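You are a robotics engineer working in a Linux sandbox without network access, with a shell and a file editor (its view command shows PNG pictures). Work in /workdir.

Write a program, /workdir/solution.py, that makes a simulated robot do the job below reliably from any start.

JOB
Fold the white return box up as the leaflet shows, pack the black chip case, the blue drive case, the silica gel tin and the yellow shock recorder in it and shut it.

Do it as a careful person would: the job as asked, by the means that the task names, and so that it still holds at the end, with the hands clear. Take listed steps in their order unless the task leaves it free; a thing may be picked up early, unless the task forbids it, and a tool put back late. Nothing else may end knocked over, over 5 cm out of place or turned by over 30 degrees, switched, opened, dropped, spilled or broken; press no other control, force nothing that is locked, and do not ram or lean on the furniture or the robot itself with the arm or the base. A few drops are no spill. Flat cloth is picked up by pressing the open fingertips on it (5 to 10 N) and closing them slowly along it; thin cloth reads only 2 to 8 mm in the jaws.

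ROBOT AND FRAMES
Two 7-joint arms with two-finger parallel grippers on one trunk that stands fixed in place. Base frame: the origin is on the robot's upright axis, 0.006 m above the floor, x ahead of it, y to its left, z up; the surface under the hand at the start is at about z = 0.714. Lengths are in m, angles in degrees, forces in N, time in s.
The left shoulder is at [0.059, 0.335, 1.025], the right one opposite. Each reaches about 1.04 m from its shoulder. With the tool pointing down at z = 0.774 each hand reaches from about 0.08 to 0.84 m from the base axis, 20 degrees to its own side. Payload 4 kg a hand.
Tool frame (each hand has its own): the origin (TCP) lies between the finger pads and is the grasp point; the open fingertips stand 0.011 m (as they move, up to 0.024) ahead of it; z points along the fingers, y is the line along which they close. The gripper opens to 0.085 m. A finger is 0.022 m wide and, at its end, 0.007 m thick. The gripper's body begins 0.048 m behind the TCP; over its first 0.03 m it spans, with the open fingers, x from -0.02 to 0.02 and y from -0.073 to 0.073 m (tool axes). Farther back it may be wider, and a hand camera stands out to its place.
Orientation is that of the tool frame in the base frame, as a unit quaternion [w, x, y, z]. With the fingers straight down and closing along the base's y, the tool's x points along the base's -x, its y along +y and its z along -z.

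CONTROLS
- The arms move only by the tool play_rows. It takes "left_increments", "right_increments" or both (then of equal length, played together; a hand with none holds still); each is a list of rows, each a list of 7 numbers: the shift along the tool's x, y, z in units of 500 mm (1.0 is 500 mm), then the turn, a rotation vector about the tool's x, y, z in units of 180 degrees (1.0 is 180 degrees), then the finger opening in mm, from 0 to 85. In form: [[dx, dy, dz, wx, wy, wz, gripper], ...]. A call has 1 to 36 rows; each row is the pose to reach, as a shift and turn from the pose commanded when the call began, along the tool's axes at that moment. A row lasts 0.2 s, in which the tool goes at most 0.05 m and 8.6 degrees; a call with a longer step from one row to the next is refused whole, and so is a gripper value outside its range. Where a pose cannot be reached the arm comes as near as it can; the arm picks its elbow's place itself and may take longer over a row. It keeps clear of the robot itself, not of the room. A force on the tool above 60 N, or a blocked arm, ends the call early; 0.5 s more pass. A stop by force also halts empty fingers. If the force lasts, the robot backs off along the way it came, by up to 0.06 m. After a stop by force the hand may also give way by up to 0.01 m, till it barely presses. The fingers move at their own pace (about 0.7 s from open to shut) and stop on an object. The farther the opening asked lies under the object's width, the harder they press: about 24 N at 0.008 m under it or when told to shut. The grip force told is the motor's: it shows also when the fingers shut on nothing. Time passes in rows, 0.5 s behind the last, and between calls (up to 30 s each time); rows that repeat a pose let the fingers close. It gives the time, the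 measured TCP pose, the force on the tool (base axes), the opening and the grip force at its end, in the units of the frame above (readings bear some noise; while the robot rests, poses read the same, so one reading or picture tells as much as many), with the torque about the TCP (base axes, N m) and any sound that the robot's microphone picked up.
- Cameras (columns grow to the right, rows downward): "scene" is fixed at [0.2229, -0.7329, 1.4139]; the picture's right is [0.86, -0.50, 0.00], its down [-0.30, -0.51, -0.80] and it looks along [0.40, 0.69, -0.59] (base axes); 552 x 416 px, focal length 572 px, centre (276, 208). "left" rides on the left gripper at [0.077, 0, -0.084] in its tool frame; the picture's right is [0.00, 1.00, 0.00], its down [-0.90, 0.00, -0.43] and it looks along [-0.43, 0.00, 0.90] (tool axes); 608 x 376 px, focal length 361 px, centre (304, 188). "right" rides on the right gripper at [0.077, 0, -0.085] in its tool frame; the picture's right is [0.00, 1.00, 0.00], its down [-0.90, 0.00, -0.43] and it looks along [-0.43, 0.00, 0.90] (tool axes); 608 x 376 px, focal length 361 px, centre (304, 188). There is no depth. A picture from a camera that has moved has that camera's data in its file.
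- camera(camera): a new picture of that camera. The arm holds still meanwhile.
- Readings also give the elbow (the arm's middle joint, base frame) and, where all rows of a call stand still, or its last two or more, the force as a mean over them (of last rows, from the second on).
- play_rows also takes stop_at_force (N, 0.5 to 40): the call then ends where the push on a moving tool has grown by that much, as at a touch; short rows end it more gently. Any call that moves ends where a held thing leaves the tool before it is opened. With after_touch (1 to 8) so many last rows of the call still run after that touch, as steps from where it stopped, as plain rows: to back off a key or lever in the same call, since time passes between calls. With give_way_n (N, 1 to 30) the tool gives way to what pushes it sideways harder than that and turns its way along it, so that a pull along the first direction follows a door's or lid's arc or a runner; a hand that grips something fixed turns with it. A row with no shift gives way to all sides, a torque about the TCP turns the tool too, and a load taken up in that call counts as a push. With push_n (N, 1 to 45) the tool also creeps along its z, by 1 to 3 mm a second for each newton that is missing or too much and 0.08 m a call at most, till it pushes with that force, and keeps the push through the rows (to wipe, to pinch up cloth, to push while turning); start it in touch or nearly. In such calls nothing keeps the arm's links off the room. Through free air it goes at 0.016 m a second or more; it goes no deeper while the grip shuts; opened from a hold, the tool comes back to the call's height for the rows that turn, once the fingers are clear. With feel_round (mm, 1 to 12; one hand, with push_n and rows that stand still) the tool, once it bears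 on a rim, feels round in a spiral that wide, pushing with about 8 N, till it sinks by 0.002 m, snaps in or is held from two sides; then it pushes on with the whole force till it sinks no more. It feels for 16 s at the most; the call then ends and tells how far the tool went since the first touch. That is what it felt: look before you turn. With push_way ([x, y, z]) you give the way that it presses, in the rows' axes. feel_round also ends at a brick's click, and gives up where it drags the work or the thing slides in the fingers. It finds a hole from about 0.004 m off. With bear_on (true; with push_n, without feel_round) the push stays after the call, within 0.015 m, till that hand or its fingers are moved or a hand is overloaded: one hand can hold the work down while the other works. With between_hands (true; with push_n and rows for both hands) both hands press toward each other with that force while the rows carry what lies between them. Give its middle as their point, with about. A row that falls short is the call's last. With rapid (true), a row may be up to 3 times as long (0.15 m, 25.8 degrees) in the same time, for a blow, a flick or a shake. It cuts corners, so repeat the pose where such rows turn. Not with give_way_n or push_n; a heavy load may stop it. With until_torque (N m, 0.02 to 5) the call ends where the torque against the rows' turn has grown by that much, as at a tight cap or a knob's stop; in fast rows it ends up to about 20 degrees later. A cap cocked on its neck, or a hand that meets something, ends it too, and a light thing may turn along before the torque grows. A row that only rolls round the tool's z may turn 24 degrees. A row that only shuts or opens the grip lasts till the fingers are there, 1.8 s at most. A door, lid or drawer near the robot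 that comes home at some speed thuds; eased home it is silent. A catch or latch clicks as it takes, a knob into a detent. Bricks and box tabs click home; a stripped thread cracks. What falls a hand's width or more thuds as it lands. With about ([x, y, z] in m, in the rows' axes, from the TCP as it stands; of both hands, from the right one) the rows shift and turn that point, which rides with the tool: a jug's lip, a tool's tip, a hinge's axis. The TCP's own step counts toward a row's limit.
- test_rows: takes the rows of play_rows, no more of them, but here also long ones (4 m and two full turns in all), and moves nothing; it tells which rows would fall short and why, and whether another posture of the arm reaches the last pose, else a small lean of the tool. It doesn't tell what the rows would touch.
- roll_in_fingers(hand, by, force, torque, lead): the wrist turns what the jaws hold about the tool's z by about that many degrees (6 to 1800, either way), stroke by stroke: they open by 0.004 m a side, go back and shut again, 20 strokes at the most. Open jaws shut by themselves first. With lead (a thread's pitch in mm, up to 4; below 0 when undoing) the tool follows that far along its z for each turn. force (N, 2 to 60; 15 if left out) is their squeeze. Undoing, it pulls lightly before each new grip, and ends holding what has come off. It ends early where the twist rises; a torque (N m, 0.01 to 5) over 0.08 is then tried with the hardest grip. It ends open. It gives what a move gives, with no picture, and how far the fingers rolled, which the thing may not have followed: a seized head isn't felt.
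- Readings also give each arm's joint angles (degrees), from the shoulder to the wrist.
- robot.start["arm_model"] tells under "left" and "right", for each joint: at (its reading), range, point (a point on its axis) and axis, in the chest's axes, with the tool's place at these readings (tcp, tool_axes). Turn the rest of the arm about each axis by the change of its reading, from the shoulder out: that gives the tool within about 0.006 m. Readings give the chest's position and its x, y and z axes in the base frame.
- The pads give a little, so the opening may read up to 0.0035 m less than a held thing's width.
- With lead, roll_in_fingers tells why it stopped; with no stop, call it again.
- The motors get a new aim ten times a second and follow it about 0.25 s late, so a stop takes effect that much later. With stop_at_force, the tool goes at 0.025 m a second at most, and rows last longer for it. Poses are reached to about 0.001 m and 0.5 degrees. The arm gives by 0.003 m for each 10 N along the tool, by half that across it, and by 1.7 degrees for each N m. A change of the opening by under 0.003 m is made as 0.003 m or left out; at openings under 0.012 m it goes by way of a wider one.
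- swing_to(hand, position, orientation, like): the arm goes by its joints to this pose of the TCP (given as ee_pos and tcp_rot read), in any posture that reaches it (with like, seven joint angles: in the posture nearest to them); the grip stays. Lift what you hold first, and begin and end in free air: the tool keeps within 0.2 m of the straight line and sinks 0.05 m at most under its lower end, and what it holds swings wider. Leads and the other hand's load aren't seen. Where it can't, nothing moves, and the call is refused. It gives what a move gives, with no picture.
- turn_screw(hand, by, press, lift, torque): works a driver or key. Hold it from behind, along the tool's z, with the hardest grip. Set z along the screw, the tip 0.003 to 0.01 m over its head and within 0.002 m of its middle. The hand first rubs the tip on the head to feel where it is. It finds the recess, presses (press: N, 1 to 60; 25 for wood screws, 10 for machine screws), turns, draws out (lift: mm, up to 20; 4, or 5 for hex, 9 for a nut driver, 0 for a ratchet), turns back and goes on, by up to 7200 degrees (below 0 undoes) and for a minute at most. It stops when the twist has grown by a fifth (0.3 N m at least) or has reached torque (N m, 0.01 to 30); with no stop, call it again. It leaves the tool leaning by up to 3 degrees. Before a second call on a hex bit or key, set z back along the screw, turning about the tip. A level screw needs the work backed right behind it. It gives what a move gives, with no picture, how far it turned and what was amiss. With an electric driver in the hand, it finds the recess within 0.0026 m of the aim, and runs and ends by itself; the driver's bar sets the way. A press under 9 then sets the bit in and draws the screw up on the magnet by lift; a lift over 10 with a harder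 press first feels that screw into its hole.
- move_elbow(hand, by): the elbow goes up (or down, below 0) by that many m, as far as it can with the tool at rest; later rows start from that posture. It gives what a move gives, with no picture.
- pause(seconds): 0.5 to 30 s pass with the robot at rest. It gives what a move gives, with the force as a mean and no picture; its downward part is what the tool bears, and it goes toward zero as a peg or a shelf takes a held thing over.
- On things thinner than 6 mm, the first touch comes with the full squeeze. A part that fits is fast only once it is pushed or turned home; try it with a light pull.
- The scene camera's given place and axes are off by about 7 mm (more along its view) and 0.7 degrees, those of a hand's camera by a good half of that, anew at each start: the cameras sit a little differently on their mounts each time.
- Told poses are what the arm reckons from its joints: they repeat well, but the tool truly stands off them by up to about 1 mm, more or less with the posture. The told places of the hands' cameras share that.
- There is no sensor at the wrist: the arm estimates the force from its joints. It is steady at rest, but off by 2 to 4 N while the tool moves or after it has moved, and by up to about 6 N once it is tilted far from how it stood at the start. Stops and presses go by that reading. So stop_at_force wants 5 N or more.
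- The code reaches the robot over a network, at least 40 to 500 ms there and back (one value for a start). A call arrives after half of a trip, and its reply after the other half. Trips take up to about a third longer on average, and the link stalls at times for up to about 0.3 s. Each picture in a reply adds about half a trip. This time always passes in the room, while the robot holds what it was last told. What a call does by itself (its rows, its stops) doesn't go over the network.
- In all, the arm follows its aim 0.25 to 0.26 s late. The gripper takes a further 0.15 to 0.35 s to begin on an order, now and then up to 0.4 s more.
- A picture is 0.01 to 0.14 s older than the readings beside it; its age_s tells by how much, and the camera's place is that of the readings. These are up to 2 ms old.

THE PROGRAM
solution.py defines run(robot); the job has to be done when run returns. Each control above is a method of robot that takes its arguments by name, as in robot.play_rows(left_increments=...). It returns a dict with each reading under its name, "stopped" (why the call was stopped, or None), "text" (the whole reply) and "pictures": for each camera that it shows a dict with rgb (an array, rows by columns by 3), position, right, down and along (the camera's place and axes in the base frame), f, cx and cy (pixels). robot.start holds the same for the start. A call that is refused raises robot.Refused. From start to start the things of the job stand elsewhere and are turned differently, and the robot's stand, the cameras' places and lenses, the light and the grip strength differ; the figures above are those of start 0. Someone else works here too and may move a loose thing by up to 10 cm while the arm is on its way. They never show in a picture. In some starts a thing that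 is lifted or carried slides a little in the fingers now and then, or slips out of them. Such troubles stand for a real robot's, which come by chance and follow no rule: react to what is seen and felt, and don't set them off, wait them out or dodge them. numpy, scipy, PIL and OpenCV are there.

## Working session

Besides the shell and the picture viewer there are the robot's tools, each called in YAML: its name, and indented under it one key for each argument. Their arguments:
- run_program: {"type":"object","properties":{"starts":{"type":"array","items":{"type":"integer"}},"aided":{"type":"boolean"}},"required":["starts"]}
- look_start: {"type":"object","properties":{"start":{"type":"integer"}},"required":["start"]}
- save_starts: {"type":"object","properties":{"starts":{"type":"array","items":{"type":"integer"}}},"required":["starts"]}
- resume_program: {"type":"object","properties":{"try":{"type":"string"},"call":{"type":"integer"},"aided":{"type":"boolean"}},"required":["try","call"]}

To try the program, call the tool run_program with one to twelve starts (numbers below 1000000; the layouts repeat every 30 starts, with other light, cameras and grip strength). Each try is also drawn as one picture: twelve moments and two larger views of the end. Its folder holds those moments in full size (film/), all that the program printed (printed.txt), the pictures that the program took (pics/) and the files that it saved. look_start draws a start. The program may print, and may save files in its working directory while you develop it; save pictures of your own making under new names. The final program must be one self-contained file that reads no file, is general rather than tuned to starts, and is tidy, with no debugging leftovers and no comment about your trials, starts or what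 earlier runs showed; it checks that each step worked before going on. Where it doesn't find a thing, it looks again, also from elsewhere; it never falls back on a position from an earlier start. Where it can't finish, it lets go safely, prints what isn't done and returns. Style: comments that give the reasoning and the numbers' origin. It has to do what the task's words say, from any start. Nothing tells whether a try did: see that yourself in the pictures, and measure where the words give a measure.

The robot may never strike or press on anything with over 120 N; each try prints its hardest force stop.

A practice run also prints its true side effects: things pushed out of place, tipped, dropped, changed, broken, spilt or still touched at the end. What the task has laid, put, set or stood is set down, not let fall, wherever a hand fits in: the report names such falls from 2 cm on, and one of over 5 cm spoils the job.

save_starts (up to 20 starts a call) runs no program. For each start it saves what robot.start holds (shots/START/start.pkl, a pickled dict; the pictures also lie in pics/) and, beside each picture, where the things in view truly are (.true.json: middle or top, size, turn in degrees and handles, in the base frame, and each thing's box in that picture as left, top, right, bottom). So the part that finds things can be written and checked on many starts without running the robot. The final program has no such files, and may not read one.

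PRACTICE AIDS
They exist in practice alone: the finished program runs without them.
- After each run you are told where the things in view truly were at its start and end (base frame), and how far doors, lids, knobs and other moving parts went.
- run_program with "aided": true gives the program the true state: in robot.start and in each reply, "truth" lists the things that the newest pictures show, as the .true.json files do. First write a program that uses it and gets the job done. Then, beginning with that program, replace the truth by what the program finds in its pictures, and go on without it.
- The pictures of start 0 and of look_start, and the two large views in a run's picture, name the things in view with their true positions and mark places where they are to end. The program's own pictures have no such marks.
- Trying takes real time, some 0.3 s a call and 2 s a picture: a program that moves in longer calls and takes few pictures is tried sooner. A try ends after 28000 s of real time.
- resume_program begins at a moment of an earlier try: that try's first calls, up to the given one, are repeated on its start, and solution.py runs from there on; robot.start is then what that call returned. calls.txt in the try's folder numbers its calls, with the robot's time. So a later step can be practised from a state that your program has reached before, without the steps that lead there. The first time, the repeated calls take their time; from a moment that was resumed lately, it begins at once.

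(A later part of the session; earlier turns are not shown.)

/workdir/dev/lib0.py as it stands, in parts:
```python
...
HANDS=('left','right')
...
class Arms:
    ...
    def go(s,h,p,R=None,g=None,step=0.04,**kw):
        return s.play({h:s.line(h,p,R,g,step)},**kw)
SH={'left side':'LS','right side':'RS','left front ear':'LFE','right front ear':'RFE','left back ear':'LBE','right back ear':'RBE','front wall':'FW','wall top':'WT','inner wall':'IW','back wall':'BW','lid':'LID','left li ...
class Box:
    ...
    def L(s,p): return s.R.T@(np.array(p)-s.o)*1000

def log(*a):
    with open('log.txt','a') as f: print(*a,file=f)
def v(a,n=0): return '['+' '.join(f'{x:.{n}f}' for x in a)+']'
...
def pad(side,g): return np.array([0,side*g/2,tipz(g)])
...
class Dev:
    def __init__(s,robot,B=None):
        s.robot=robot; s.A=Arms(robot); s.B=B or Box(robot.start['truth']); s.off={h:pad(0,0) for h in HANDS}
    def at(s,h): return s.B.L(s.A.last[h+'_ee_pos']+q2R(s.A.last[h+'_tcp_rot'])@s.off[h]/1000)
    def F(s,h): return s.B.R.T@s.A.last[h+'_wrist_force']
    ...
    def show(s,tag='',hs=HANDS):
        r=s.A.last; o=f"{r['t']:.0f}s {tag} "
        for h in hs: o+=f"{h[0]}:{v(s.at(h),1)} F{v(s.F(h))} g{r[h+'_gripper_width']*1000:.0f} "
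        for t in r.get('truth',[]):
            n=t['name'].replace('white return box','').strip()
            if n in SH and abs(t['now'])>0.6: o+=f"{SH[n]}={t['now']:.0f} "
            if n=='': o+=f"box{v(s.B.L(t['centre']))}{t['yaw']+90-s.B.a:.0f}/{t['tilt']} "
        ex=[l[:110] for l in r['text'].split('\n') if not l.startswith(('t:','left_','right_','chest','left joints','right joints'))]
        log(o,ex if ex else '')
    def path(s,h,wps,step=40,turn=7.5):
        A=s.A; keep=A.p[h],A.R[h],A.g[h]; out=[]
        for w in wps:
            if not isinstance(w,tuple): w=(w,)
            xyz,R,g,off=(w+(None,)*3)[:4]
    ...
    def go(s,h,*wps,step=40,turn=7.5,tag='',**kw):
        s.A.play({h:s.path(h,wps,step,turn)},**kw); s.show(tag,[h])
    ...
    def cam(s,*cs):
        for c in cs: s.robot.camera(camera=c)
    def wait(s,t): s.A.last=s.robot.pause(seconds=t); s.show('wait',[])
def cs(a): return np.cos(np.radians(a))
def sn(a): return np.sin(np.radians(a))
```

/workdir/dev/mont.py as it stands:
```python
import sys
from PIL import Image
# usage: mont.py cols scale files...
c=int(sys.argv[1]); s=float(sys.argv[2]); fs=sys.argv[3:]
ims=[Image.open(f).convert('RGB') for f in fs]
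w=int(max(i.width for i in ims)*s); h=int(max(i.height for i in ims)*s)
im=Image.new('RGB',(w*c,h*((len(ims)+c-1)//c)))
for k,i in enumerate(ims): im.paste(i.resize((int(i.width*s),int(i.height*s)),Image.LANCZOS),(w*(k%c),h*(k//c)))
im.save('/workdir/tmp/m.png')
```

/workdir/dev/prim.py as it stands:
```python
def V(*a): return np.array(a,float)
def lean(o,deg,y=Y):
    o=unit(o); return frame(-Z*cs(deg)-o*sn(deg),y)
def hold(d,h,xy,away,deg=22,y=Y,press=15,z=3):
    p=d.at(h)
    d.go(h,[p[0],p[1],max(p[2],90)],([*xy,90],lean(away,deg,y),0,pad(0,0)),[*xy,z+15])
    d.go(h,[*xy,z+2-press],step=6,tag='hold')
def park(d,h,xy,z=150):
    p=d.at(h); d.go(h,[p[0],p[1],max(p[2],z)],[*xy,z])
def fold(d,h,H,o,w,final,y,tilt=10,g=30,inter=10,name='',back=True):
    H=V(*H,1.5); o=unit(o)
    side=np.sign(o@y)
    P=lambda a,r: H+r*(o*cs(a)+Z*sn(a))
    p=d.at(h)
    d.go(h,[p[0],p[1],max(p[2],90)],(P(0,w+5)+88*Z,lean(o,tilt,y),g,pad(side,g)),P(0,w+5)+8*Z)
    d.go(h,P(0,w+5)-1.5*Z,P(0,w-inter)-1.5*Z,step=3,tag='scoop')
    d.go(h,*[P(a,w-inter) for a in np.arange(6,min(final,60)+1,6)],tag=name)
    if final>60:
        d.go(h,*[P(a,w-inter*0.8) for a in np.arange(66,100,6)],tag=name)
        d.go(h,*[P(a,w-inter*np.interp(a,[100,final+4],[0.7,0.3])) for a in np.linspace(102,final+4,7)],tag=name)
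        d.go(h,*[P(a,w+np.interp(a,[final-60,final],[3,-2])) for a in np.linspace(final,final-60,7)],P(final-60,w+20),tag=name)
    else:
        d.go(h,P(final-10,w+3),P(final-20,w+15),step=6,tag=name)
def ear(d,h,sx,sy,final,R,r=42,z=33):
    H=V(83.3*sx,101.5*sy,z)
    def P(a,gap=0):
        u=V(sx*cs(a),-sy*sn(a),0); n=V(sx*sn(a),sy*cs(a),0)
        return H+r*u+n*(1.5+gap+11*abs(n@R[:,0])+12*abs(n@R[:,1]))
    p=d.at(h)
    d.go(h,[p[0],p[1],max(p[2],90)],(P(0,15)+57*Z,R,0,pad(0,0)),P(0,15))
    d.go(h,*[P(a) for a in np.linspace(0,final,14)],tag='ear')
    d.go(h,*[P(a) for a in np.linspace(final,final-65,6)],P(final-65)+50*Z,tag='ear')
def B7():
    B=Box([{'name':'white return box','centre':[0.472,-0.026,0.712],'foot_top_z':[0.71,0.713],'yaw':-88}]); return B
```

run_program:
  starts: [7]
  aided: true

```text
start 7: the program ran to its end; ended at 85 s after 38 calls; force stops 0; side effects: rb box is still touched; picture: runs/009_start7/film.png
truly, at the start (base frame, m): white return box middle [0.472, -0.026, 0.712], turned -88.0 degrees; black chip case middle [0.285, -0.227, 0.719], turned 82.0 degrees; white return box inside top [0.474, -0.026, 0.713], turned -88.0 degrees; blue drive case middle [0.394, -0.236, 0.719], turned -150.0 degrees; silica gel tin middle [0.53, -0.228, 0.719], turned -90.0 degrees; yellow shock recorder middle [0.636, -0.23, 0.719], turned 154.0 degrees; folded blue t-shirt middle [0.446, -0.462, 0.74], turned -92.0 degrees; folded blue t-shirt middle [0.464, -0.458, 0.719], turned -95.0 degrees; white return box front wall middle [0.36, -0.03, 0.712], turned to -0.0 degrees (shut 90.0, open 0.0); white return box wall top middle [0.331, -0.031, 0.712], turned to -0.0 degrees (shut 90.0, open 0.0); white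 return box inner wall middle [0.302, -0.032, 0.712], turned to -0.0 degrees (shut 90.0, open 0.0); white return box left front ear middle [0.355, 0.097, 0.712], turned to -0.0 degrees (shut 90.0, open 0.0); white return box left side middle [0.467, 0.101, 0.712], turned to 0.0 degrees (shut 90.0, open 0.0); white return box right front ear middle [0.364, -0.157, 0.712], turned to -0.0 degrees (shut 90.0, open 0.0); return box leaflet middle [0.807, -0.439, 0.843], turned -96.0 degrees; white return box right side middle [0.476, -0.153, 0.712], turned to 0.0 degrees (shut 90.0, open 0.0)
truly, at the end (base frame, m): white return box middle [0.477, -0.029, 0.712], turned -88.0 degrees; black chip case middle [0.285, -0.227, 0.719], turned 82.0 degrees; white return box inside top [0.479, -0.029, 0.713], turned -88.0 degrees; blue drive case middle [0.394, -0.236, 0.719], turned -150.0 degrees; silica gel tin middle [0.53, -0.228, 0.719], turned -90.0 degrees; yellow shock recorder middle [0.636, -0.23, 0.719], turned 154.0 degrees; white return box left side middle [0.473, 0.083, 0.735], turned to 64.5 degrees (shut 90.0, open 0.0); white return box left back ear middle [0.569, 0.064, 0.746], turned to 64.3 degrees (shut 90.0, open 0.0); white return box front wall middle [0.365, -0.034, 0.712], turned to 0.7 degrees (shut 90.0, open 0.0); white return box back wall middle [0.589, -0.025, 0.712], turned to 0.0 degrees (shut 90.0, open 0.0); white return box left front ear middle [0.36, 0.079, 0.735], turned to -0.3 degrees (shut 90.0, open 0.0); white return box wall top middle [0.336, -0.035, 0.713], turned to -0.0 degrees (shut 90.0, open 0.0); white return box right side middle [0.482, -0.139, 0.736], turned to 70.9 degrees (shut 90.0, open 0.0); white return box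 right front ear middle [0.369, -0.144, 0.736], turned to -1.1 degrees (shut 90.0, open 0.0); white return box inner wall middle [0.308, -0.036, 0.713], turned to 0.4 degrees (shut 90.0, open 0.0); white return box right back ear middle [0.593, -0.135, 0.736], turned to 0.0 degrees (shut 90.0, open 0.0)
truly, parts that move: white return box front wall turns from 90 (shut) to 0 (open) degrees: -0 at the start, -0 to 0.7 on the way, 0.7 at the end; white return box wall top turns from 90 (shut) to 0 (open) degrees: -0 at the start, -0 to -0 on the way, -0 at the end; white return box inner wall turns from 90 (shut) to 0 (open) degrees: -0 at the start, -0 to 0.4 on the way, 0.4 at the end; white return box left front ear turns from 90 (shut) to 0 (open) degrees: -0 at the start, -1.7 to -0 on the way, -0.3 at the end; white return box left side turns from 90 (shut) to 0 (open) degrees: 0 at the start, 0 to 135.6 on the way, 64.5 at the end; white return box right front ear turns from 90 (shut) to 0 (open) degrees: -0 at the start, -1.7 to 0.4 on the way, -1.1 at the end; white return box right side turns from 90 (shut) to 0 (open) degrees: 0 at the start, 0 to 135.5 on the way, 70.9 at the end; white return box back wall turns from 90 (shut) to 0 (open) degrees: -0 at the start, -0 to -0 on the way, 0 at the end
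```

```bash
cd /workdir; d=$(ls -d runs/* | tail -1); cat $d/log.txt; python3 dev/mont.py 3 1 $(ls $d/pics/*.png | tail -3)
```

```text
2s  l:[-0.1 50.1 17.8] F[0 1 1] g0 box[0 0 2]0/0  
4s hold l:[0.3 49.9 3.4] F[-4 6 28] g0 box[0 0 2]0/0  
7s  r:[-0.6 -157.9 9.4] F[-0 1 0] g30 box[0 0 2]0/0  
9s scoop r:[-0.6 -151.2 1.4] F[-4 -12 4] g32 box[0 0 2]0/0  
12s  r:[-0.5 -131.7 40.5] F[-4 -14 8] g32 box[0 0 2]0/0 RS=51  
14s  r:[-0.4 -98.9 44.5] F[1 -4 2] g31 box[0 0 2]0/0 RS=95  
16s  r:[-0.5 -68.9 34.2] F[1 -7 3] g31 box[0 0 2]0/0 RS=136 RFE=-2 RBE=-2  
18s  r:[-0.7 -120.4 70.4] F[1 0 -1] g30 box[0 0 2]0/0 RS=69 RFE=-1 RBE=-1  
20s  r:[0.1 -199.3 149.5] F[1 -0 0] g30 box[0 0 2]0/0 RS=69 RFE=-1 RBE=-1  
22s  l:[0.0 200.4 150.4] F[1 -1 2] g0 box[0 0 2]0/0 RS=69 RBE=-1 RFE=-1  
25s  r:[0.3 -39.7 18.8] F[-0 0 -1] g0 box[0 0 2]0/0 RS=69 RBE=-1 RFE=-1  
27s hold r:[-0.0 -39.7 2.8] F[-6 -4 26] g0 box[0 0 2]0/0 RS=66 RBE=-1 RFE=-1  
29s  l:[-0.3 157.2 9.9] F[3 -0 -0] g30 box[0 0 2]0/0 RS=66 RBE=-1 RFE=-1  
31s scoop l:[-0.1 150.6 1.4] F[1 11 4] g32 box[0 0 2]0/0 RS=66 RBE=-1 RFE=-1  
34s  l:[0.2 131.1 40.8] F[0 14 10] g32 box[1 -0 2]0/0 LS=51 RS=66 RBE=-1 RFE=-1  
36s  l:[0.1 98.9 45.0] F[2 4 3] g30 box[1 -0 2]0/0 LS=94 RS=66 RBE=-1 RFE=-1  
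38s  l:[-0.0 68.8 33.9] F[0 6 3] g31 box[1 -0 2]0/0 LS=136 RS=66 LFE=-2 LBE=-2 RBE=-1 RFE=-1  
40s  l:[-0.4 119.6 70.2] F[0 -2 0] g30 box[1 -0 2]0/0 RS=66 LS=69 RBE=-1 RFE=-1 LFE=-1 LBE=-1  
42s  l:[-125.8 133.3 39.3] F[-0 8 17] g0 box[1 -0 2]0/0 LFE=-1 RS=66 RBE=-1 RFE=-1 LS=63 LBE=-1  
45s ear l:[-69.7 57.4 33.0] F[1 1 1] g0 box[4 -2 2]1/0 RS=66 LS=72 RFE=-1 RBE=-1 LBE=-1  
48s ear l:[-116.3 70.6 83.8] F[2 -1 -1] g0 box[4 -2 2]1/0 RS=66 RFE=-1 RBE=-1 LS=72 LBE=-1  
50s  l:[125.8 129.8 33.7] F[2 -0 1] g0 box[4 -2 2]1/0 RS=66 RFE=-1 RBE=-1 LS=72  
54s ear l:[66.1 58.8 33.6] F[2 -1 1] g0 box[4 -2 2]1/0 LBE=128 RS=66 LS=74 RFE=-1 RBE=-1  
56s ear l:[112.0 67.3 83.4] F[3 1 -1] g0 box[4 -2 2]1/0 RS=66 LBE=64 RFE=-1 RBE=-1 LS=70  
59s  l:[0.9 198.8 150.3] F[1 -1 0] g0 box[4 -2 2]1/0 RS=66 RFE=-1 RBE=-1 LS=70 LBE=64  
62s  r:[-0.4 -200.5 150.2] F[1 2 -2] g0 box[3 -3 2]1/0 LS=70 RS=66 LBE=64 RFE=-1 RBE=-1  
64s  l:[1.2 39.0 18.1] F[1 -0 1] g0 box[3 -3 2]1/0 LS=70 LBE=64 RS=66 RFE=-1 RBE=-1  
65s hold l:[1.7 39.1 3.1] F[-5 6 26] g0 box[3 -3 2]1/0 LS=65 LBE=64 RS=66 RBE=-1 RFE=-1  
67s  r:[-125.8 -138.0 39.4] F[-3 -13 20] g0 box[3 -3 2]1/0 RFE=-1 LS=65 LBE=64 RS=53 RBE=-1  
71s ear r:[-69.8 -58.6 33.4] F[-2 0 0] g0 box[5 -3 2]0/0 LS=65 RS=70 LBE=64 RBE=-1  
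73s ear r:[-116.9 -69.6 83.2] F[1 0 -2] g0 box[5 -3 2]0/0 LS=64 LBE=64 RS=70 RBE=-1  
75s  r:[125.9 -135.3 39.6] F[-3 -5 14] g0 box[5 -3 2]0/0 RBE=-2 LS=64 LBE=64 RS=64  
79s ear r:[65.9 -58.3 33.1] F[2 -0 -0] g0 box[5 -3 2]0/0 LS=64 RS=71 LBE=64 FW=1  
82s ear r:[111.7 -68.1 82.2] F[1 1 -1] g0 box[5 -3 2]0/0 LS=64 LBE=64 FW=1 RS=71  
84s  r:[-49.9 -149.8 149.8] F[0 0 -0] g0 box[5 -3 2]0/0 LS=64 LBE=64 FW=1 RS=71 RFE=-1  
```

```bash
cd /workdir; cat > dev/e2.py <<'EOF'
def run(robot):
    d=Dev(robot,B7()); h='right'
    d.off[h]=pad(-1,30); d.A.g[h]=30
    H=V(0,-101.5,1.5); o=-Y; w=51
    P=lambda a,r: H+r*(o*cs(a)+Z*sn(a))
    d.wait(5)
    def again(final,t):
        d.go(h,P(50,w+8),P(50,w-6),*[P(a,w-6) for a in np.linspace(60,final,8)],tag=f'again {final} {t}')
        if t: d.wait(t)
        d.go(h,*[P(a,w-6) for a in np.linspace(final,50,8)])
    again(135,0);again(135,0);again(135,0);again(135,10);d.wait(10);again(150,0);again(160,0)
EOF
cat dev/lib0.py dev/prim.py dev/e2.py > solution.py
```

```text
(no output)
```

resume_program:
  try: "009_start7"
  call: 8
  aided: true

```text
start 7: the program ran to its end; ended at 74 s after 15 calls; force stops 0; side effects: rb box is still touched; picture: runs/010_start7/film.png
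truly, at the start (base frame, m): white return box middle [0.472, -0.026, 0.712], turned -88.0 degrees; black chip case middle [0.285, -0.227, 0.719], turned 82.0 degrees; white return box inside top [0.474, -0.026, 0.713], turned -88.0 degrees; blue drive case middle [0.394, -0.236, 0.719], turned -150.0 degrees; silica gel tin middle [0.53, -0.228, 0.719], turned -90.0 degrees; yellow shock recorder middle [0.636, -0.23, 0.719], turned 154.0 degrees; folded blue t-shirt middle [0.446, -0.462, 0.74], turned -92.0 degrees; folded blue t-shirt middle [0.464, -0.458, 0.719], turned -95.0 degrees; white return box front wall middle [0.36, -0.03, 0.712], turned to -0.0 degrees (shut 90.0, open 0.0); white return box wall top middle [0.331, -0.031, 0.712], turned to -0.0 degrees (shut 90.0, open 0.0); white return box inner wall middle [0.302, -0.032, 0.712], turned to -0.0 degrees (shut 90.0, open 0.0); white return box left front ear middle [0.355, 0.097, 0.712], turned to -0.0 degrees (shut 90.0, open 0.0); white return box left side middle [0.467, 0.101, 0.712], turned to 0.0 degrees (shut 90.0, open 0.0); white return box right front ear middle [0.364, -0.157, 0.712], turned to -0.0 degrees (shut 90.0, open 0.0); return box leaflet middle [0.807, -0.439, 0.843], turned -96.0 degrees; white return box right side middle [0.476, -0.153, 0.712], turned to 0.0 degrees (shut 90.0, open 0.0)
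truly, at the end (base frame, m): white return box middle [0.473, -0.027, 0.712], turned -88.0 degrees; black chip case middle [0.285, -0.227, 0.719], turned 82.0 degrees; white return box inside top [0.475, -0.027, 0.713], turned -88.0 degrees; blue drive case middle [0.394, -0.236, 0.719], turned -150.0 degrees; silica gel tin middle [0.53, -0.228, 0.719], turned -90.0 degrees; yellow shock recorder middle [0.636, -0.23, 0.719], turned 154.0 degrees; white return box right side middle [0.477, -0.131, 0.737], turned to 84.2 degrees (shut 90.0, open 0.0); white return box left side middle [0.469, 0.1, 0.712], turned to 0.0 degrees (shut 90.0, open 0.0); white return box right back ear middle [0.587, -0.136, 0.736], turned to -16.9 degrees (shut 90.0, open 0.0); white return box right front ear middle [0.366, -0.143, 0.736], turned to -16.9 degrees (shut 90.0, open 0.0); white return box back wall middle [0.585, -0.023, 0.712], turned to 0.0 degrees (shut 90.0, open 0.0); white return box front wall middle [0.361, -0.031, 0.712], turned to 0.0 degrees (shut 90.0, open 0.0); white return box left back ear middle [0.581, 0.103, 0.712], turned to 0.0 degrees (shut 90.0, open 0.0); white return box left front ear middle [0.357, 0.096, 0.712], turned to -0.0 degrees (shut 90.0, open 0.0); white return box wall top middle [0.332, -0.032, 0.712], turned to -0.0 degrees (shut 90.0, open 0.0); white return box inner wall middle [0.304, -0.033, 0.712], turned to -0.0 degrees (shut 90.0, open 0.0)
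truly, parts that move: white return box front wall turns from 90 (shut) to 0 (open) degrees: -0 at the start, -0 to -0 on the way, 0 at the end; white return box wall top turns from 90 (shut) to 0 (open) degrees: -0 at the start, -0 to -0 on the way, -0 at the end; white return box inner wall turns from 90 (shut) to 0 (open) degrees: -0 at the start, -0 to -0 on the way, -0 at the end; white return box left front ear turns from 90 (shut) to 0 (open) degrees: -0 at the start, -0 to -0 on the way, -0 at the end; white return box left side turns from 90 (shut) to 0 (open) degrees: 0 at the start, 0 to 0 on the way, 0 at the end; white return box right front ear turns from 90 (shut) to 0 (open) degrees: -0 at the start, -27 to -0 on the way, -16.9 at the end; white return box right side turns from 90 (shut) to 0 (open) degrees: 0 at the start, 0 to 147.4 on the way, 84.2 at the end; white return box back wall turns from 90 (shut) to 0 (open) degrees: -0 at the start, -0 to -0 on the way, 0 at the end
```

```bash
cd /workdir; d=$(ls -d runs/* | tail -1); cat $d/log.txt
```

```text
23s wait box[-0 -1 2]0/0 RS=69 RFE=-1 RBE=-1  
26s again 135 0 r:[0.6 -70.1 34.2] F[-0 -3 4] g31 box[-0 -1 2]0/0 RS=135 RBE=-2 RFE=-2  
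29s  r:[1.3 -130.8 36.7] F[-1 1 -1] g30 box[1 -1 2]0/0 RS=72 RBE=-1 RFE=-1  
32s again 135 0 r:[1.1 -70.5 34.2] F[-1 -4 3] g31 box[1 -1 2]0/0 RS=135 RBE=-2 RFE=-2  
34s  r:[0.9 -130.4 36.0] F[1 2 0] g30 box[1 -1 2]0/0 RS=74 RBE=-1 RFE=-1  
36s again 135 0 r:[1.7 -70.4 34.2] F[2 -3 2] g31 box[1 -1 2]0/0 RS=135 RBE=-1 RFE=-1  
38s  r:[1.4 -131.1 35.8] F[1 2 -0] g30 box[1 -1 2]0/0 RS=76 RBE=-1 RFE=-1  
41s again 135 10 r:[1.4 -70.4 33.9] F[-0 -4 3] g31 box[1 -1 2]0/0 RS=135 RBE=-2 RFE=-2  
52s wait box[1 -1 2]0/0 RS=135 RBE=-2 RFE=-2  
54s  r:[1.4 -130.0 36.2] F[1 2 0] g30 box[1 -1 2]0/0 RS=80 RBE=-1 RFE=-1  
64s wait box[1 -1 2]0/0 RS=80 RBE=-1 RFE=-1  
67s again 150 0 r:[1.2 -66.3 29.6] F[-3 -8 13] g32 box[1 -1 2]0/0 RS=142 RBE=-14 RFE=-14  
69s  r:[1.4 -130.4 35.4] F[1 2 -0] g30 box[1 -1 2]0/0 RS=82 RBE=-6 RFE=-6  
72s again 160 0 r:[1.5 -64.1 26.4] F[-5 -10 21] g32 box[1 -1 2]0/0 RS=147 RBE=-27 RFE=-27  
74s  r:[1.0 -130.6 36.4] F[0 1 -1] g30 box[1 -1 2]0/0 RS=84 RBE=-17 RFE=-17  
```

```bash
cd /workdir; python3 - <<'EOF'
s=open('dev/lib0.py').read()
s=s.replace("""s.off={h:pad(0,0) for h in HANDS}
""","""s.off={h:pad(0,0) for h in HANDS}; s.st={}
        if robot.start['t']>0:
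            t=min(STATE,key=lambda t:abs(t-robot.start['t'])); log('resume',t,robot.start['t']); s.st=dict(STATE)
            s.A.p,s.A.R,s.A.g,s.off=[{h:np.array(x[h]) for h in HANDS} for x in STATE[t]]
""")
s=s.replace("""        log(o,ex if ex else '')""","""        log(o,ex if ex else '')
        s.st={t:x for t,x in s.st.items() if t<r['t']}
        s.st[r['t']]=[{h:np.array(x[h]).tolist() for h in HANDS} for x in (s.A.p,s.A.R,s.A.g,s.off)]
        open('state.txt','w').write('STATE='+repr(s.st)+'\\n')""")
s=s.replace("""        for t in r.get('truth',[]):
            n=t['name'].replace('white return box','').strip()
            if n in SH and abs(t['now'])>0.6: o+=f"{SH[n]}={t['now']:.0f} "
            if n=='': o+=f"box{v(s.B.L(t['centre']))}{t['yaw']+90-s.B.a:.0f}/{t['tilt']} "
""","""        for t in r.get('truth',[]):
            n=t['name'].replace('white return box','').strip()
            if n in SH and abs(t['now']-SEEN.get(n,0))>1.5: o+=f"{SH[n]}={t['now']:.0f} "; SEEN[n]=t['now']
            if n=='':
                b=f"box{v(s.B.L(t['centre']))}{t['yaw']+90-s.B.a:.0f}/{t['tilt']} "
                if b!=SEEN.get(n): o+=b; SEEN[n]=b
""")
s+="SEEN={}\n"
open('dev/lib0.py','w').write(s)
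s=open('dev/prim.py').read()
s=s.replace("name='',back=True","name='',dwell=0")
s=s.replace("""        d.go(h,*[P(a,w+np.interp(a,[final-60,final],[3,-2])) for a in np.linspace(final,final-60,7)],P(final-60,w+20),tag=name)""",
"""        if dwell: d.wait(dwell)
        d.go(h,*[P(a,w-5) for a in np.linspace(final,final*0.4,7)],P(final*0.4,w+20),tag=name)""")
i=s.index('def ear('); j=s.index('def B7')
s=s[:i]+'''def ear(d,h,sx,sy,gap,R,dwell=0,r=45,z=33):
    H=V(83.3*sx,104*sy,z); g=75
    side=-np.sign(R[:,1]@Y)*sy
    def P(a,gap=0):
        u=V(sx*cs(a),-sy*sn(a),0); n=V(sx*sn(a),sy*cs(a),0)
        return H+r*u+n*(1.5+gap)+V(sx*11*min(1,a/45),0,0)+V(0,sy*12*np.interp(a,[70,110],[1,0]),0)
    p=d.at(h)
    d.go(h,[p[0],p[1],max(p[2],90)],(P(0,25)+57*Z,R,g,pad(side,g)),P(0,25))
    d.go(h,*[P(a) for a in np.linspace(0,145,14)],tag='ear')
    c=V(sx*(83.3-34),sy*(104-gap/2),z)
    d.go(h,(c,None,45,pad(0,45)),c,c,(c,None,gap,pad(0,gap)),c,c,c,tag='pinch')
    if dwell: d.wait(dwell)
    d.go(h,(c,None,85,pad(0,85)),c,c,c,(P(130),None,85,pad(side,85)),*[P(a) for a in np.linspace(120,60,5)],P(60)+50*Z,tag='ear')
'''+s[j:]
open('dev/prim.py','w').write(s)
EOF
cat > dev/e2.py <<'EOF'
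def run(robot):
    d=Dev(robot,B7())
    hold(d,'left',[0,40],Y,25)
    d.cam('scene')
    fold(d,'right',[0,-101.5],-Y,51,135,Y,dwell=30)
    park(d,'right',[0,-200]); park(d,'left',[0,200])
    hold(d,'right',[0,-25],-Y,22)
    fold(d,'left',[0,101.5],Y,51,135,Y,dwell=10)
    park(d,'left',[0,100],z=220)
    d.cam('left')
    ear(d,'left',-1,1,15,D)
    ear(d,'left',1,1,6,D)
    park(d,'left',[0,200]);park(d,'right',[0,-200])
    hold(d,'left',[0,25],Y,22)
    park(d,'right',[0,-150],z=220)
    d.cam('right')
    ear(d,'right',-1,-1,20,D)
    ear(d,'right',1,-1,15,D,dwell=5)
    park(d,'right',[-50,-150])
    d.cam('scene')
EOF
cat dev/lib0.py dev/prim.py dev/e2.py > solution.py
```

```text
(no output)
```

run_program:
  starts: [7]
  aided: true

```text
start 7: the program ran to its end; ended at 150 s after 48 calls; force stops 0; side effects: rb box is still touched; picture: runs/011_start7/film.png
truly, at the start (base frame, m): white return box middle [0.472, -0.026, 0.712], turned -88.0 degrees; black chip case middle [0.285, -0.227, 0.719], turned 82.0 degrees; white return box inside top [0.474, -0.026, 0.713], turned -88.0 degrees; blue drive case middle [0.394, -0.236, 0.719], turned -150.0 degrees; silica gel tin middle [0.53, -0.228, 0.719], turned -90.0 degrees; yellow shock recorder middle [0.636, -0.23, 0.719], turned 154.0 degrees; folded blue t-shirt middle [0.446, -0.462, 0.74], turned -92.0 degrees; folded blue t-shirt middle [0.464, -0.458, 0.719], turned -95.0 degrees; white return box front wall middle [0.36, -0.03, 0.712], turned to -0.0 degrees (shut 90.0, open 0.0); white return box wall top middle [0.331, -0.031, 0.712], turned to -0.0 degrees (shut 90.0, open 0.0); white return box inner wall middle [0.302, -0.032, 0.712], turned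 to -0.0 degrees (shut 90.0, open 0.0); white return box left front ear middle [0.355, 0.097, 0.712], turned to -0.0 degrees (shut 90.0, open 0.0); white return box left side middle [0.467, 0.101, 0.712], turned to 0.0 degrees (shut 90.0, open 0.0); white return box right front ear middle [0.364, -0.157, 0.712], turned to -0.0 degrees (shut 90.0, open 0.0); return box leaflet middle [0.807, -0.439, 0.843], turned -96.0 degrees; white return box right side middle [0.476, -0.153, 0.712], turned to 0.0 degrees (shut 90.0, open 0.0)
truly, at the end (base frame, m): white return box middle [0.477, -0.026, 0.712], turned -89.0 degrees; black chip case middle [0.285, -0.227, 0.719], turned 82.0 degrees; white return box inside top [0.479, -0.026, 0.713], turned -89.0 degrees; blue drive case middle [0.394, -0.236, 0.719], turned -150.0 degrees; silica gel tin middle [0.53, -0.228, 0.719], turned -90.0 degrees; yellow shock recorder middle [0.636, -0.23, 0.719], turned 154.0 degrees; white return box left side middle [0.475, 0.086, 0.735], turned to 65.5 degrees (shut 90.0, open 0.0); white return box left front ear middle [0.382, 0.059, 0.746], turned to 68.5 degrees (shut 90.0, open 0.0); white return box left back ear middle [0.568, 0.062, 0.746], turned to 72.0 degrees (shut 90.0, open 0.0); white return box front wall middle [0.365, -0.028, 0.712], turned to 0.0 degrees (shut 90.0, open 0.0); white return box back wall middle [0.589, -0.025, 0.712], turned to 0.0 degrees (shut 90.0, open 0.0); white return box right front ear middle [0.394, -0.111, 0.746], turned to 87.0 degrees (shut 90.0, open 0.0); white return box right back ear middle [0.558, -0.109, 0.746], turned to 98.0 degrees (shut 90.0, open 0.0); white return box right side middle [0.479, -0.137, 0.736], turned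 to 69.5 degrees (shut 90.0, open 0.0); white return box wall top middle [0.336, -0.029, 0.712], turned to 0.1 degrees (shut 90.0, open 0.0); white return box inner wall middle [0.308, -0.029, 0.712], turned to -0.0 degrees (shut 90.0, open 0.0)
truly, parts that move: white return box front wall turns from 90 (shut) to 0 (open) degrees: -0 at the start, -0 to 0.1 on the way, 0 at the end; white return box wall top turns from 90 (shut) to 0 (open) degrees: -0 at the start, -0 to 0.1 on the way, 0.1 at the end; white return box inner wall turns from 90 (shut) to 0 (open) degrees: -0 at the start, -0 to -0 on the way, -0 at the end; white return box left front ear turns from 90 (shut) to 0 (open) degrees: -0 at the start, -4.8 to 164.1 on the way, 68.5 at the end; white return box left side turns from 90 (shut) to 0 (open) degrees: 0 at the start, 0 to 136.9 on the way, 65.5 at the end; white return box right front ear turns from 90 (shut) to 0 (open) degrees: -0 at the start, -4.8 to 158.6 on the way, 87 at the end; white return box right side turns from 90 (shut) to 0 (open) degrees: 0 at the start, 0 to 136.9 on the way, 69.5 at the end; white return box back wall turns from 90 (shut) to 0 (open) degrees: -0 at the start, -0 to -0 on the way, 0 at the end
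```

```bash
cd /workdir; d=$(ls -d runs/* | tail -1); cat $d/log.txt; python3 dev/mont.py 3 1 $(ls $d/pics/*.png | tail -3)
```

```text
2s  l:[-0.1 40.3 17.2] F[-0 1 1] g0 box[0 0 2]0/0  
4s hold l:[1.1 39.8 3.4] F[-4 6 27] g0  
7s  r:[-0.7 -158.1 9.6] F[1 1 0] g30  
9s scoop r:[-0.7 -151.1 1.4] F[-3 -12 3] g32  
12s  r:[-0.6 -131.7 40.5] F[-4 -15 9] g32 RS=51  
14s  r:[-0.1 -98.4 45.3] F[1 -3 3] g31 RS=96  
16s  r:[-0.5 -68.5 34.1] F[-0 -7 4] g31 RS=136 RFE=-2 RBE=-2  
46s wait box[1 -0 2]0/0 RFE=-5 RBE=-5  
48s  r:[-0.8 -143.4 59.6] F[1 1 -2] g30 RS=82 RFE=-1 RBE=-1  
51s  r:[-0.6 -200.0 149.3] F[1 1 -0] g30  
54s  l:[-0.0 200.3 150.0] F[0 -2 1] g0 box[0 0 2]0/0  
56s  r:[-0.1 -24.9 17.9] F[1 1 -0] g0  
58s hold r:[-0.4 -24.2 3.0] F[-7 -4 26] g0 box[1 -0 2]0/0  
60s  l:[-0.6 157.4 10.0] F[1 0 1] g30  
62s scoop l:[0.1 150.9 1.6] F[0 14 6] g32  
65s  l:[-0.2 131.9 40.5] F[-1 15 11] g32 LS=50  
67s  l:[0.1 99.1 44.8] F[1 3 3] g30 LS=94  
69s  l:[-0.0 68.6 34.1] F[1 6 4] g31 LS=136 LFE=-2 LBE=-2  
79s wait LFE=-5 LBE=-5  
82s  l:[-0.4 143.5 58.4] F[1 -1 0] g30 LS=81 LFE=-1 LBE=-1  
84s  l:[-0.1 99.4 219.9] F[1 1 0] g30  
86s  l:[-128.5 142.1 33.1] F[4 1 -0] g75  
90s ear l:[-58.6 76.6 32.9] F[2 -0 1] g75 box[2 -0 2]0/0 LFE=140  
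92s pinch l:[-49.6 96.4 32.8] F[1 -1 -1] g16 LFE=164 LS=89  
95s ear l:[-117.9 77.5 83.1] F[2 0 2] g85 box[4 4 2]-1/0 LFE=68 LS=69  
97s  l:[128.5 142.9 33.1] F[2 0 0] g75  
101s ear l:[58.3 77.6 33.5] F[3 -0 -0] g75 LBE=144 LS=80  
102s pinch l:[49.1 100.8 32.7] F[3 -0 -1] g10 box[5 4 2]-1/0 LBE=172 LS=90  
106s ear l:[117.6 78.0 83.5] F[1 -1 -1] g85 box[4 4 2]-1/0 LBE=72 LS=65  
108s  l:[0.1 199.2 150.2] F[1 -1 0] g85  
111s  r:[-0.4 -199.9 149.6] F[1 1 -0] g0 box[3 2 2]-1/0  
114s  l:[1.5 25.4 18.6] F[1 -1 -0] g0  
116s hold l:[1.1 25.7 3.3] F[-6 5 27] g0  
118s  r:[0.1 -151.1 219.7] F[-0 0 -0] g0  
121s  r:[-127.5 -142.0 33.1] F[0 0 -0] g75  
125s ear r:[-58.1 -77.2 33.2] F[-1 2 0] g75 box[4 2 2]-1/0 RFE=142 RS=78  
128s pinch r:[-50.2 -93.8 32.5] F[1 1 -0] g21 RFE=159 RS=85  
131s ear r:[-119.2 -78.4 82.9] F[1 1 -1] g85 box[3 1 2]-1/0 RFE=87 RS=68  
133s  r:[128.1 -142.8 32.7] F[0 0 1] g75  
137s ear r:[58.3 -76.0 33.7] F[2 1 -0] g75 box[4 1 2]-1/0 RBE=142 RS=79  
139s pinch r:[49.3 -96.6 32.4] F[1 -1 -2] g15 RBE=166 RS=90  
144s wait  
147s ear r:[117.7 -78.2 83.0] F[-0 0 -2] g85 box[5 -0 2]-1/0 RBE=98 RS=70  
150s  r:[-48.9 -149.6 149.7] F[-0 1 0] g85  
```

View /workdir/tmp/m.png

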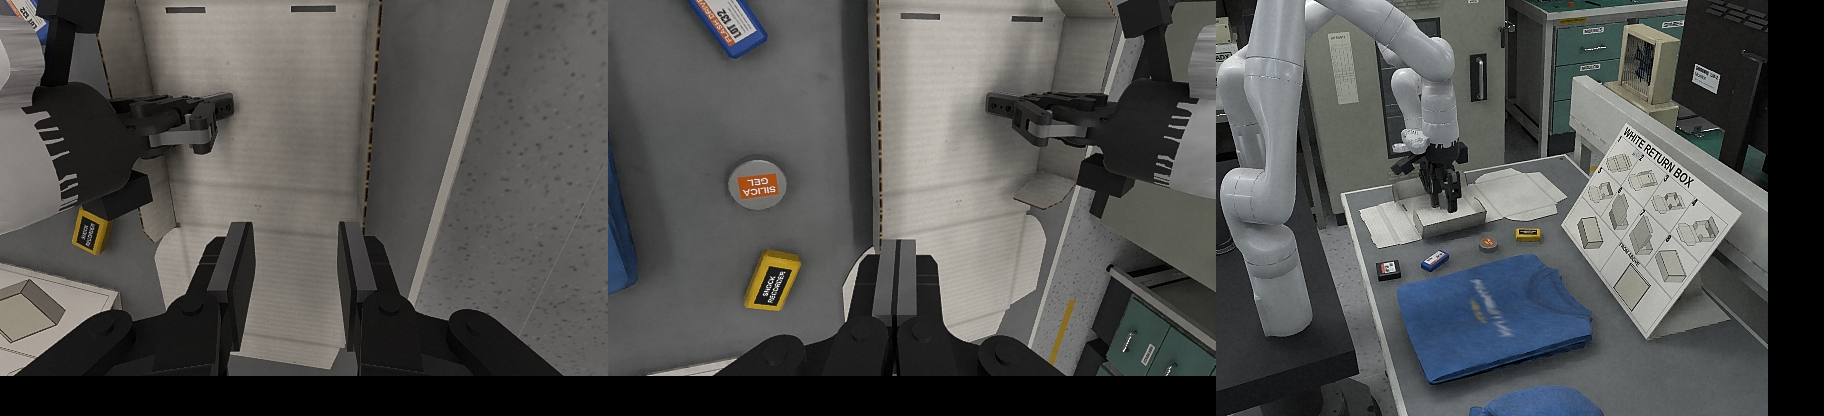

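```bash
cd /workdir; ls . dev runs; cat dev/prim.py | sed -n 28,50p; sed -n 18,30p runs/011_start7/calls.txt
```

```text
.:
dev
pics
runs
shots
solution.py
start0
tmp

dev:
e1.py
e2.py
lib0.py
mont.py
ortho.py
prim.py

runs:
003_start7
004_start7
005_start7
006_start7
007_start7
008_start7
009_start7
010_start7
011_start7
    def P(a,gap=0):
        u=V(sx*cs(a),-sy*sn(a),0); n=V(sx*sn(a),sy*cs(a),0)
        return H+r*u+n*(1.5+gap)+V(sx*11*min(1,a/45),0,0)+V(0,sy*12*np.interp(a,[70,110],[1,0]),0)
    p=d.at(h)
    d.go(h,[p[0],p[1],max(p[2],90)],(P(0,25)+57*Z,R,g,pad(side,g)),P(0,25))
    d.go(h,*[P(a) for a in np.linspace(0,145,14)],tag='ear')
    c=V(sx*(83.3-34),sy*(104-gap/2),z)
    d.go(h,(c,None,45,pad(0,45)),c,c,(c,None,gap,pad(0,gap)),c,c,c,tag='pinch')
    if dwell: d.wait(dwell)
    d.go(h,(c,None,85,pad(0,85)),c,c,c,(P(130),None,85,pad(side,85)),*[P(a) for a in np.linspace(120,60,5)],P(60)+50*Z,tag='ear')
def B7():
    B=Box([{'name':'white return box','centre':[0.472,-0.026,0.712],'foot_top_z':[0.71,0.713],'yaw':-88}]); return B
18 66.8 s play_rows
19 68.8 s play_rows
20 79.4 s pause
21 81.7 s play_rows
22 83.7 s play_rows
23 83.8 s camera
24 86.3 s play_rows
25 89.7 s play_rows
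26 91.7 s play_rows
27 94.6 s play_rows
28 97.2 s play_rows
29 100.6 s play_rows
30 102.5 s play_rows
```

```bash
cd /workdir; python3 - <<'EOF'
s=open('dev/prim.py').read()
i=s.index('def ear('); j=s.index('def B7')
s=s[:i]+'''def ear(d,h,sx,sy,final,R,dwell=0,r=38,z=33):
    H=V(83.3*sx,107*sy,z)
    def P(a,gap=0):
        u=V(sx*cs(a),-sy*sn(a),0); n=V(sx*sn(a),sy*cs(a),0)
        return H+r*u+n*(1.5+gap+11*abs(n@R[:,0])+11*abs(n@R[:,1]))
    p=d.at(h)
    d.go(h,[p[0],p[1],max(p[2],90)],(P(0,22)+57*Z,R,0,pad(0,0)),P(0,22))
    d.go(h,*[P(a) for a in np.linspace(0,final,14)],tag='ear')
    if dwell: d.wait(dwell)
    d.go(h,*[P(a) for a in np.linspace(final,60,8)],P(60)+50*Z,tag='ear')
'''+s[j:]
s+='''
def rebase(d):
    t=[t for t in d.A.last['truth'] if t['name']=='white return box'][0]
    z=d.B.o[2]; d.B=Box([t]); d.B.o[2]=z
'''
open('dev/prim.py','w').write(s)
EOF
cat > dev/e2.py <<'EOF'
def run(robot):
    d=Dev(robot,B7())
    ear(d,'left',-1,1,145,D,3)
    ear(d,'left',1,1,155,D,3)
    park(d,'left',[0,200]);park(d,'right',[0,-200])
    hold(d,'left',[10,25],Y,22)
    rebase(d)
    d.cam('right','left','scene')
    ear(d,'right',1,-1,155,D,3)
    ear(d,'right',-1,-1,145,D,3)
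    h='right'
    H=V(-86.5,0,1.5); o=-X; w=106; g=30; inter=7
    P=lambda a,r: H+r*(o*cs(a)+Z*sn(a))
    d.go(h,(P(0,w+8)+100*Z,lean(o,10,-X),g,pad(1,g)))
    rebase(d)
    d.cam('right','scene')
    d.go(h,P(0,w+8)+8*Z)
    d.go(h,P(0,w+5)-1.5*Z,P(0,w-inter)-1.5*Z,step=3,tag='scoop')
    for a0 in [0,15,30,45,60,75]:
        d.go(h,*[P(a,w-inter) for a in np.arange(a0+3,a0+16,3)],tag=a0+15)
    d.cam('right','scene')
EOF
cat runs/011_start7/state.txt dev/lib0.py dev/prim.py dev/e2.py > solution.py
```

```text
(no output)
```

resume_program:
  try: "011_start7"
  call: 22
  aided: true

```text
start 7: the program ran to its end; ended at 161 s after 36 calls; force stops 0; side effects: rb box is still touched; picture: runs/012_start7/film.png
truly, at the start (base frame, m): white return box middle [0.472, -0.026, 0.712], turned -88.0 degrees; black chip case middle [0.285, -0.227, 0.719], turned 82.0 degrees; white return box inside top [0.474, -0.026, 0.713], turned -88.0 degrees; blue drive case middle [0.394, -0.236, 0.719], turned -150.0 degrees; silica gel tin middle [0.53, -0.228, 0.719], turned -90.0 degrees; yellow shock recorder middle [0.636, -0.23, 0.719], turned 154.0 degrees; folded blue t-shirt middle [0.446, -0.462, 0.74], turned -92.0 degrees; folded blue t-shirt middle [0.464, -0.458, 0.719], turned -95.0 degrees; white return box front wall middle [0.36, -0.03, 0.712], turned to -0.0 degrees (shut 90.0, open 0.0); white return box wall top middle [0.331, -0.031, 0.712], turned to -0.0 degrees (shut 90.0, open 0.0); white return box inner wall middle [0.302, -0.032, 0.712], turned to -0.0 degrees (shut 90.0, open 0.0); white return box left front ear middle [0.355, 0.097, 0.712], turned to -0.0 degrees (shut 90.0, open 0.0); white return box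 left side middle [0.467, 0.101, 0.712], turned to 0.0 degrees (shut 90.0, open 0.0); white return box right front ear middle [0.364, -0.157, 0.712], turned to -0.0 degrees (shut 90.0, open 0.0); return box leaflet middle [0.807, -0.439, 0.843], turned -96.0 degrees; white return box right side middle [0.476, -0.153, 0.712], turned to 0.0 degrees (shut 90.0, open 0.0)
truly, at the end (base frame, m): white return box middle [0.488, -0.039, 0.712], turned -93.0 degrees; black chip case middle [0.285, -0.227, 0.719], turned 82.0 degrees; white return box inside top [0.489, -0.039, 0.713], turned -93.0 degrees; blue drive case middle [0.394, -0.236, 0.719], turned -150.0 degrees; silica gel tin middle [0.53, -0.228, 0.719], turned -90.0 degrees; yellow shock recorder middle [0.636, -0.23, 0.719], turned 154.0 degrees; white return box left side middle [0.493, 0.07, 0.736], turned to 70.7 degrees (shut 90.0, open 0.0); white return box front wall middle [0.375, -0.034, 0.712], turned to 0.6 degrees (shut 90.0, open 0.0); white return box left front ear middle [0.38, 0.073, 0.737], turned to 4.6 degrees (shut 90.0, open 0.0); white return box back wall middle [0.6, -0.045, 0.712], turned to 0.0 degrees (shut 90.0, open 0.0); white return box left back ear middle [0.604, 0.065, 0.736], turned to 1.2 degrees (shut 90.0, open 0.0); white return box wall top middle [0.346, -0.033, 0.712], turned to -0.7 degrees (shut 90.0, open 0.0); white return box right front ear middle [0.37, -0.139, 0.737], turned to 1.0 degrees (shut 90.0, open 0.0); white return box right side middle [0.483, -0.145, 0.737], turned to 81.5 degrees (shut 90.0, open 0.0); white return box inner wall middle [0.318, -0.032, 0.712], turned to -0.5 degrees (shut 90.0, open 0.0); white return box right back ear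 middle [0.594, -0.148, 0.737], turned to 2.6 degrees (shut 90.0, open 0.0)
truly, parts that move: white return box front wall turns from 90 (shut) to 0 (open) degrees: -0 at the start, -8.7 to 0.9 on the way, 0.6 at the end; white return box wall top turns from 90 (shut) to 0 (open) degrees: -0 at the start, -0.7 to 6.7 on the way, -0.7 at the end; white return box inner wall turns from 90 (shut) to 0 (open) degrees: -0 at the start, -0.5 to 0.9 on the way, -0.5 at the end; white return box left front ear turns from 90 (shut) to 0 (open) degrees: -0 at the start, -4.8 to 21.8 on the way, 4.6 at the end; white return box left side turns from 90 (shut) to 0 (open) degrees: 0 at the start, 0 to 136.9 on the way, 70.7 at the end; white return box right front ear turns from 90 (shut) to 0 (open) degrees: -0 at the start, -4.8 to 1 on the way, 1 at the end; white return box right side turns from 90 (shut) to 0 (open) degrees: 0 at the start, 0 to 136.9 on the way, 81.5 at the end; white return box back wall turns from 90 (shut) to 0 (open) degrees: -0 at the start, -0 to 2 on the way, 0 at the end
```

```bash
cd /workdir; d=$(ls -d runs/* | tail -1); cat $d/log.txt; tail -3 $d/calls.txt; python3 dev/mont.py 2 1 $(ls $d/pics/*.png | tail -4)
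```

```text
resume 83.7 83.7
87s  l:[-120.7 141.3 33.1] F[4 1 -0] g0 box[1 -0 2]0/0 RS=82 LS=81  
90s ear l:[-71.0 78.1 33.5] F[-14 13 7] g0 box[29 -23 5]-6/2 LFE=22 FW=-9 WT=7 LS=114 BW=2 LBE=-2  
94s wait  
97s ear l:[-115.7 82.6 82.6] F[2 0 0] g0 box[23 -22 2]-3/0 LFE=8 FW=0 LS=81 WT=1 BW=0  
100s  l:[121.9 140.7 32.8] F[3 0 0] g0 box[23 -21 2]-3/0  
103s ear l:[55.7 77.0 33.6] F[2 1 2] g0 box[13 -18 2]-1/0 LS=115 LBE=0 LFE=2  
106s wait box[14 -19 2]-1/0  
109s ear l:[116.6 82.5 83.0] F[3 -1 -0] g0 LS=81 LFE=4  
112s  l:[0.7 199.6 150.5] F[1 -2 1] g0  
114s  r:[-0.8 -200.2 149.4] F[0 2 0] g0  
117s  l:[10.7 25.3 18.2] F[2 -0 -1] g0  
119s hold l:[11.7 24.6 3.2] F[-2 4 24] g0 LS=71  
121s  r:[120.4 -141.0 33.2] F[-0 1 -1] g0 box[0 0 2]0/0  
125s ear r:[55.8 -76.1 32.6] F[0 1 -0] g0 box[-6 3 2]-4/0 RBE=3  
129s wait  
132s ear r:[115.8 -82.5 83.0] F[1 -0 -1] g0  
134s  r:[-122.0 -142.0 32.8] F[1 1 -0] g0  
138s ear r:[-62.0 -71.2 33.0] F[-1 -0 1] g0 box[-1 6 2]-4/0 RS=132 RBE=0  
141s wait  
144s ear r:[-117.1 -82.4 82.7] F[0 0 -2] g0 RS=82 RBE=2  
147s  r:[-201.1 0.4 100.7] F[2 -1 -0] g30 box[-1 5 2]-4/0  
148s  r:[-200.9 0.0 9.2] F[-0 -1 1] g30 box[0 0 2]0/0  
151s scoop r:[-192.9 1.2 1.1] F[-12 1 7] g32  
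152s 15 r:[-181.9 0.6 26.6] F[-0 -0 -1] g30 box[2 0 2]0/0 WT=-1  
154s 30 r:[-172.3 0.3 50.8] F[-1 0 -3] g30  
156s 45 r:[-156.7 -0.1 71.1] F[-0 1 -1] g30  
157s 60 r:[-136.0 0.2 86.6] F[-0 0 -1] g30  
159s 75 r:[-111.9 0.7 96.3] F[-2 -1 -1] g30  
160s 90 r:[-86.9 0.9 99.4] F[-1 -1 0] g30  
56 160.3 s play_rows
57 160.4 s camera
58 160.5 s camera
```

View /workdir/tmp/m.png

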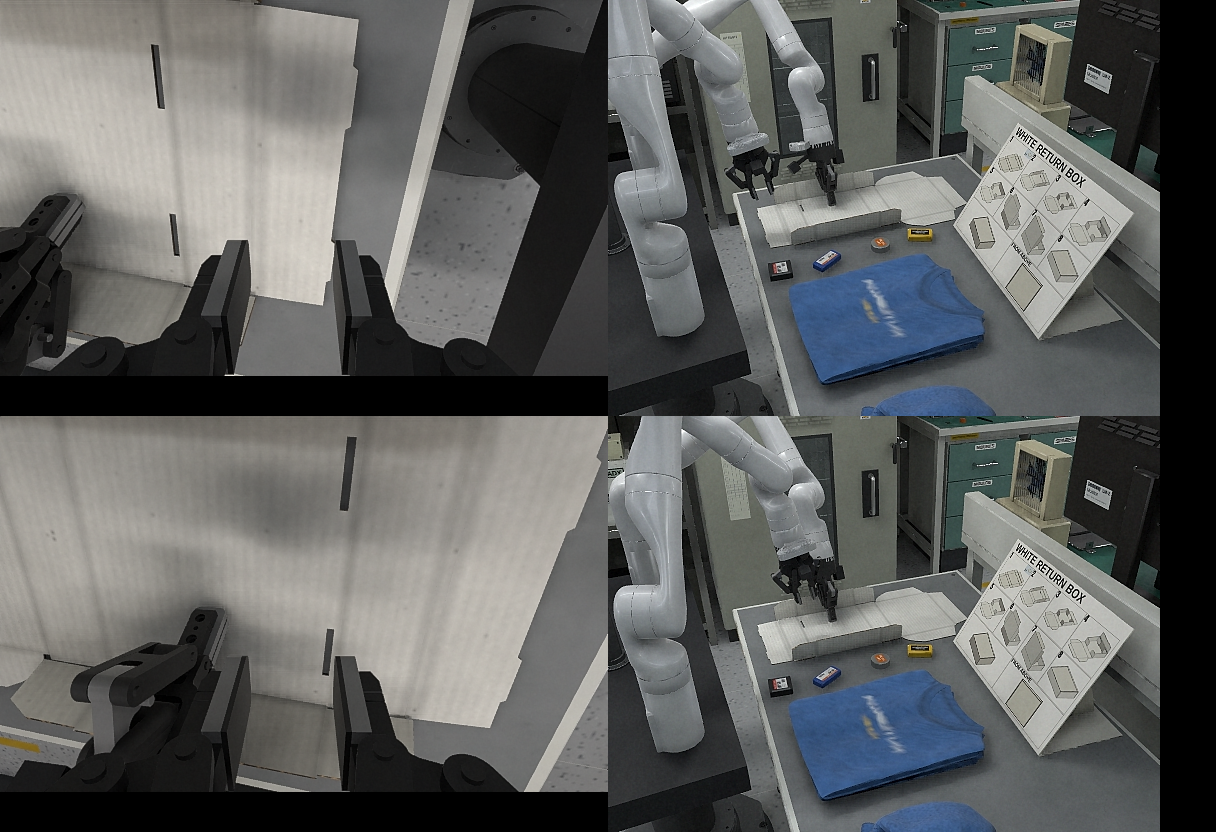

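```bash
cd /workdir; python3 - <<'EOF'
s=open('dev/prim.py').read()
s=s.replace("dwell=0,r=38,z=33):\n    H=V(83.3*sx,107*sy,z)","dwell=0,z=16):\n    H=V(83.3*sx,104*sy,z)")
s=s.replace("return H+r*u+n*(1.5+gap+11*abs","return H+np.interp(a,[30,120],[52,42])*u+n*(1.5+gap+11*abs")
s=s.replace("""    d.go(h,*[P(a) for a in np.linspace(0,final,14)],tag='ear')""","""    d.go(h,*[P(a) for a in np.linspace(0,20,3)],tag='ear')
    d.go(h,*[P(a) for a in np.linspace(30,50,3)],tag='ear')
    d.go(h,*[P(a) for a in np.linspace(60,final,9)],tag='ear')""")
open('dev/prim.py','w').write(s)
EOF
cat runs/011_start7/state.txt dev/lib0.py dev/prim.py dev/e2.py > solution.py
```

```text
(no output)
```

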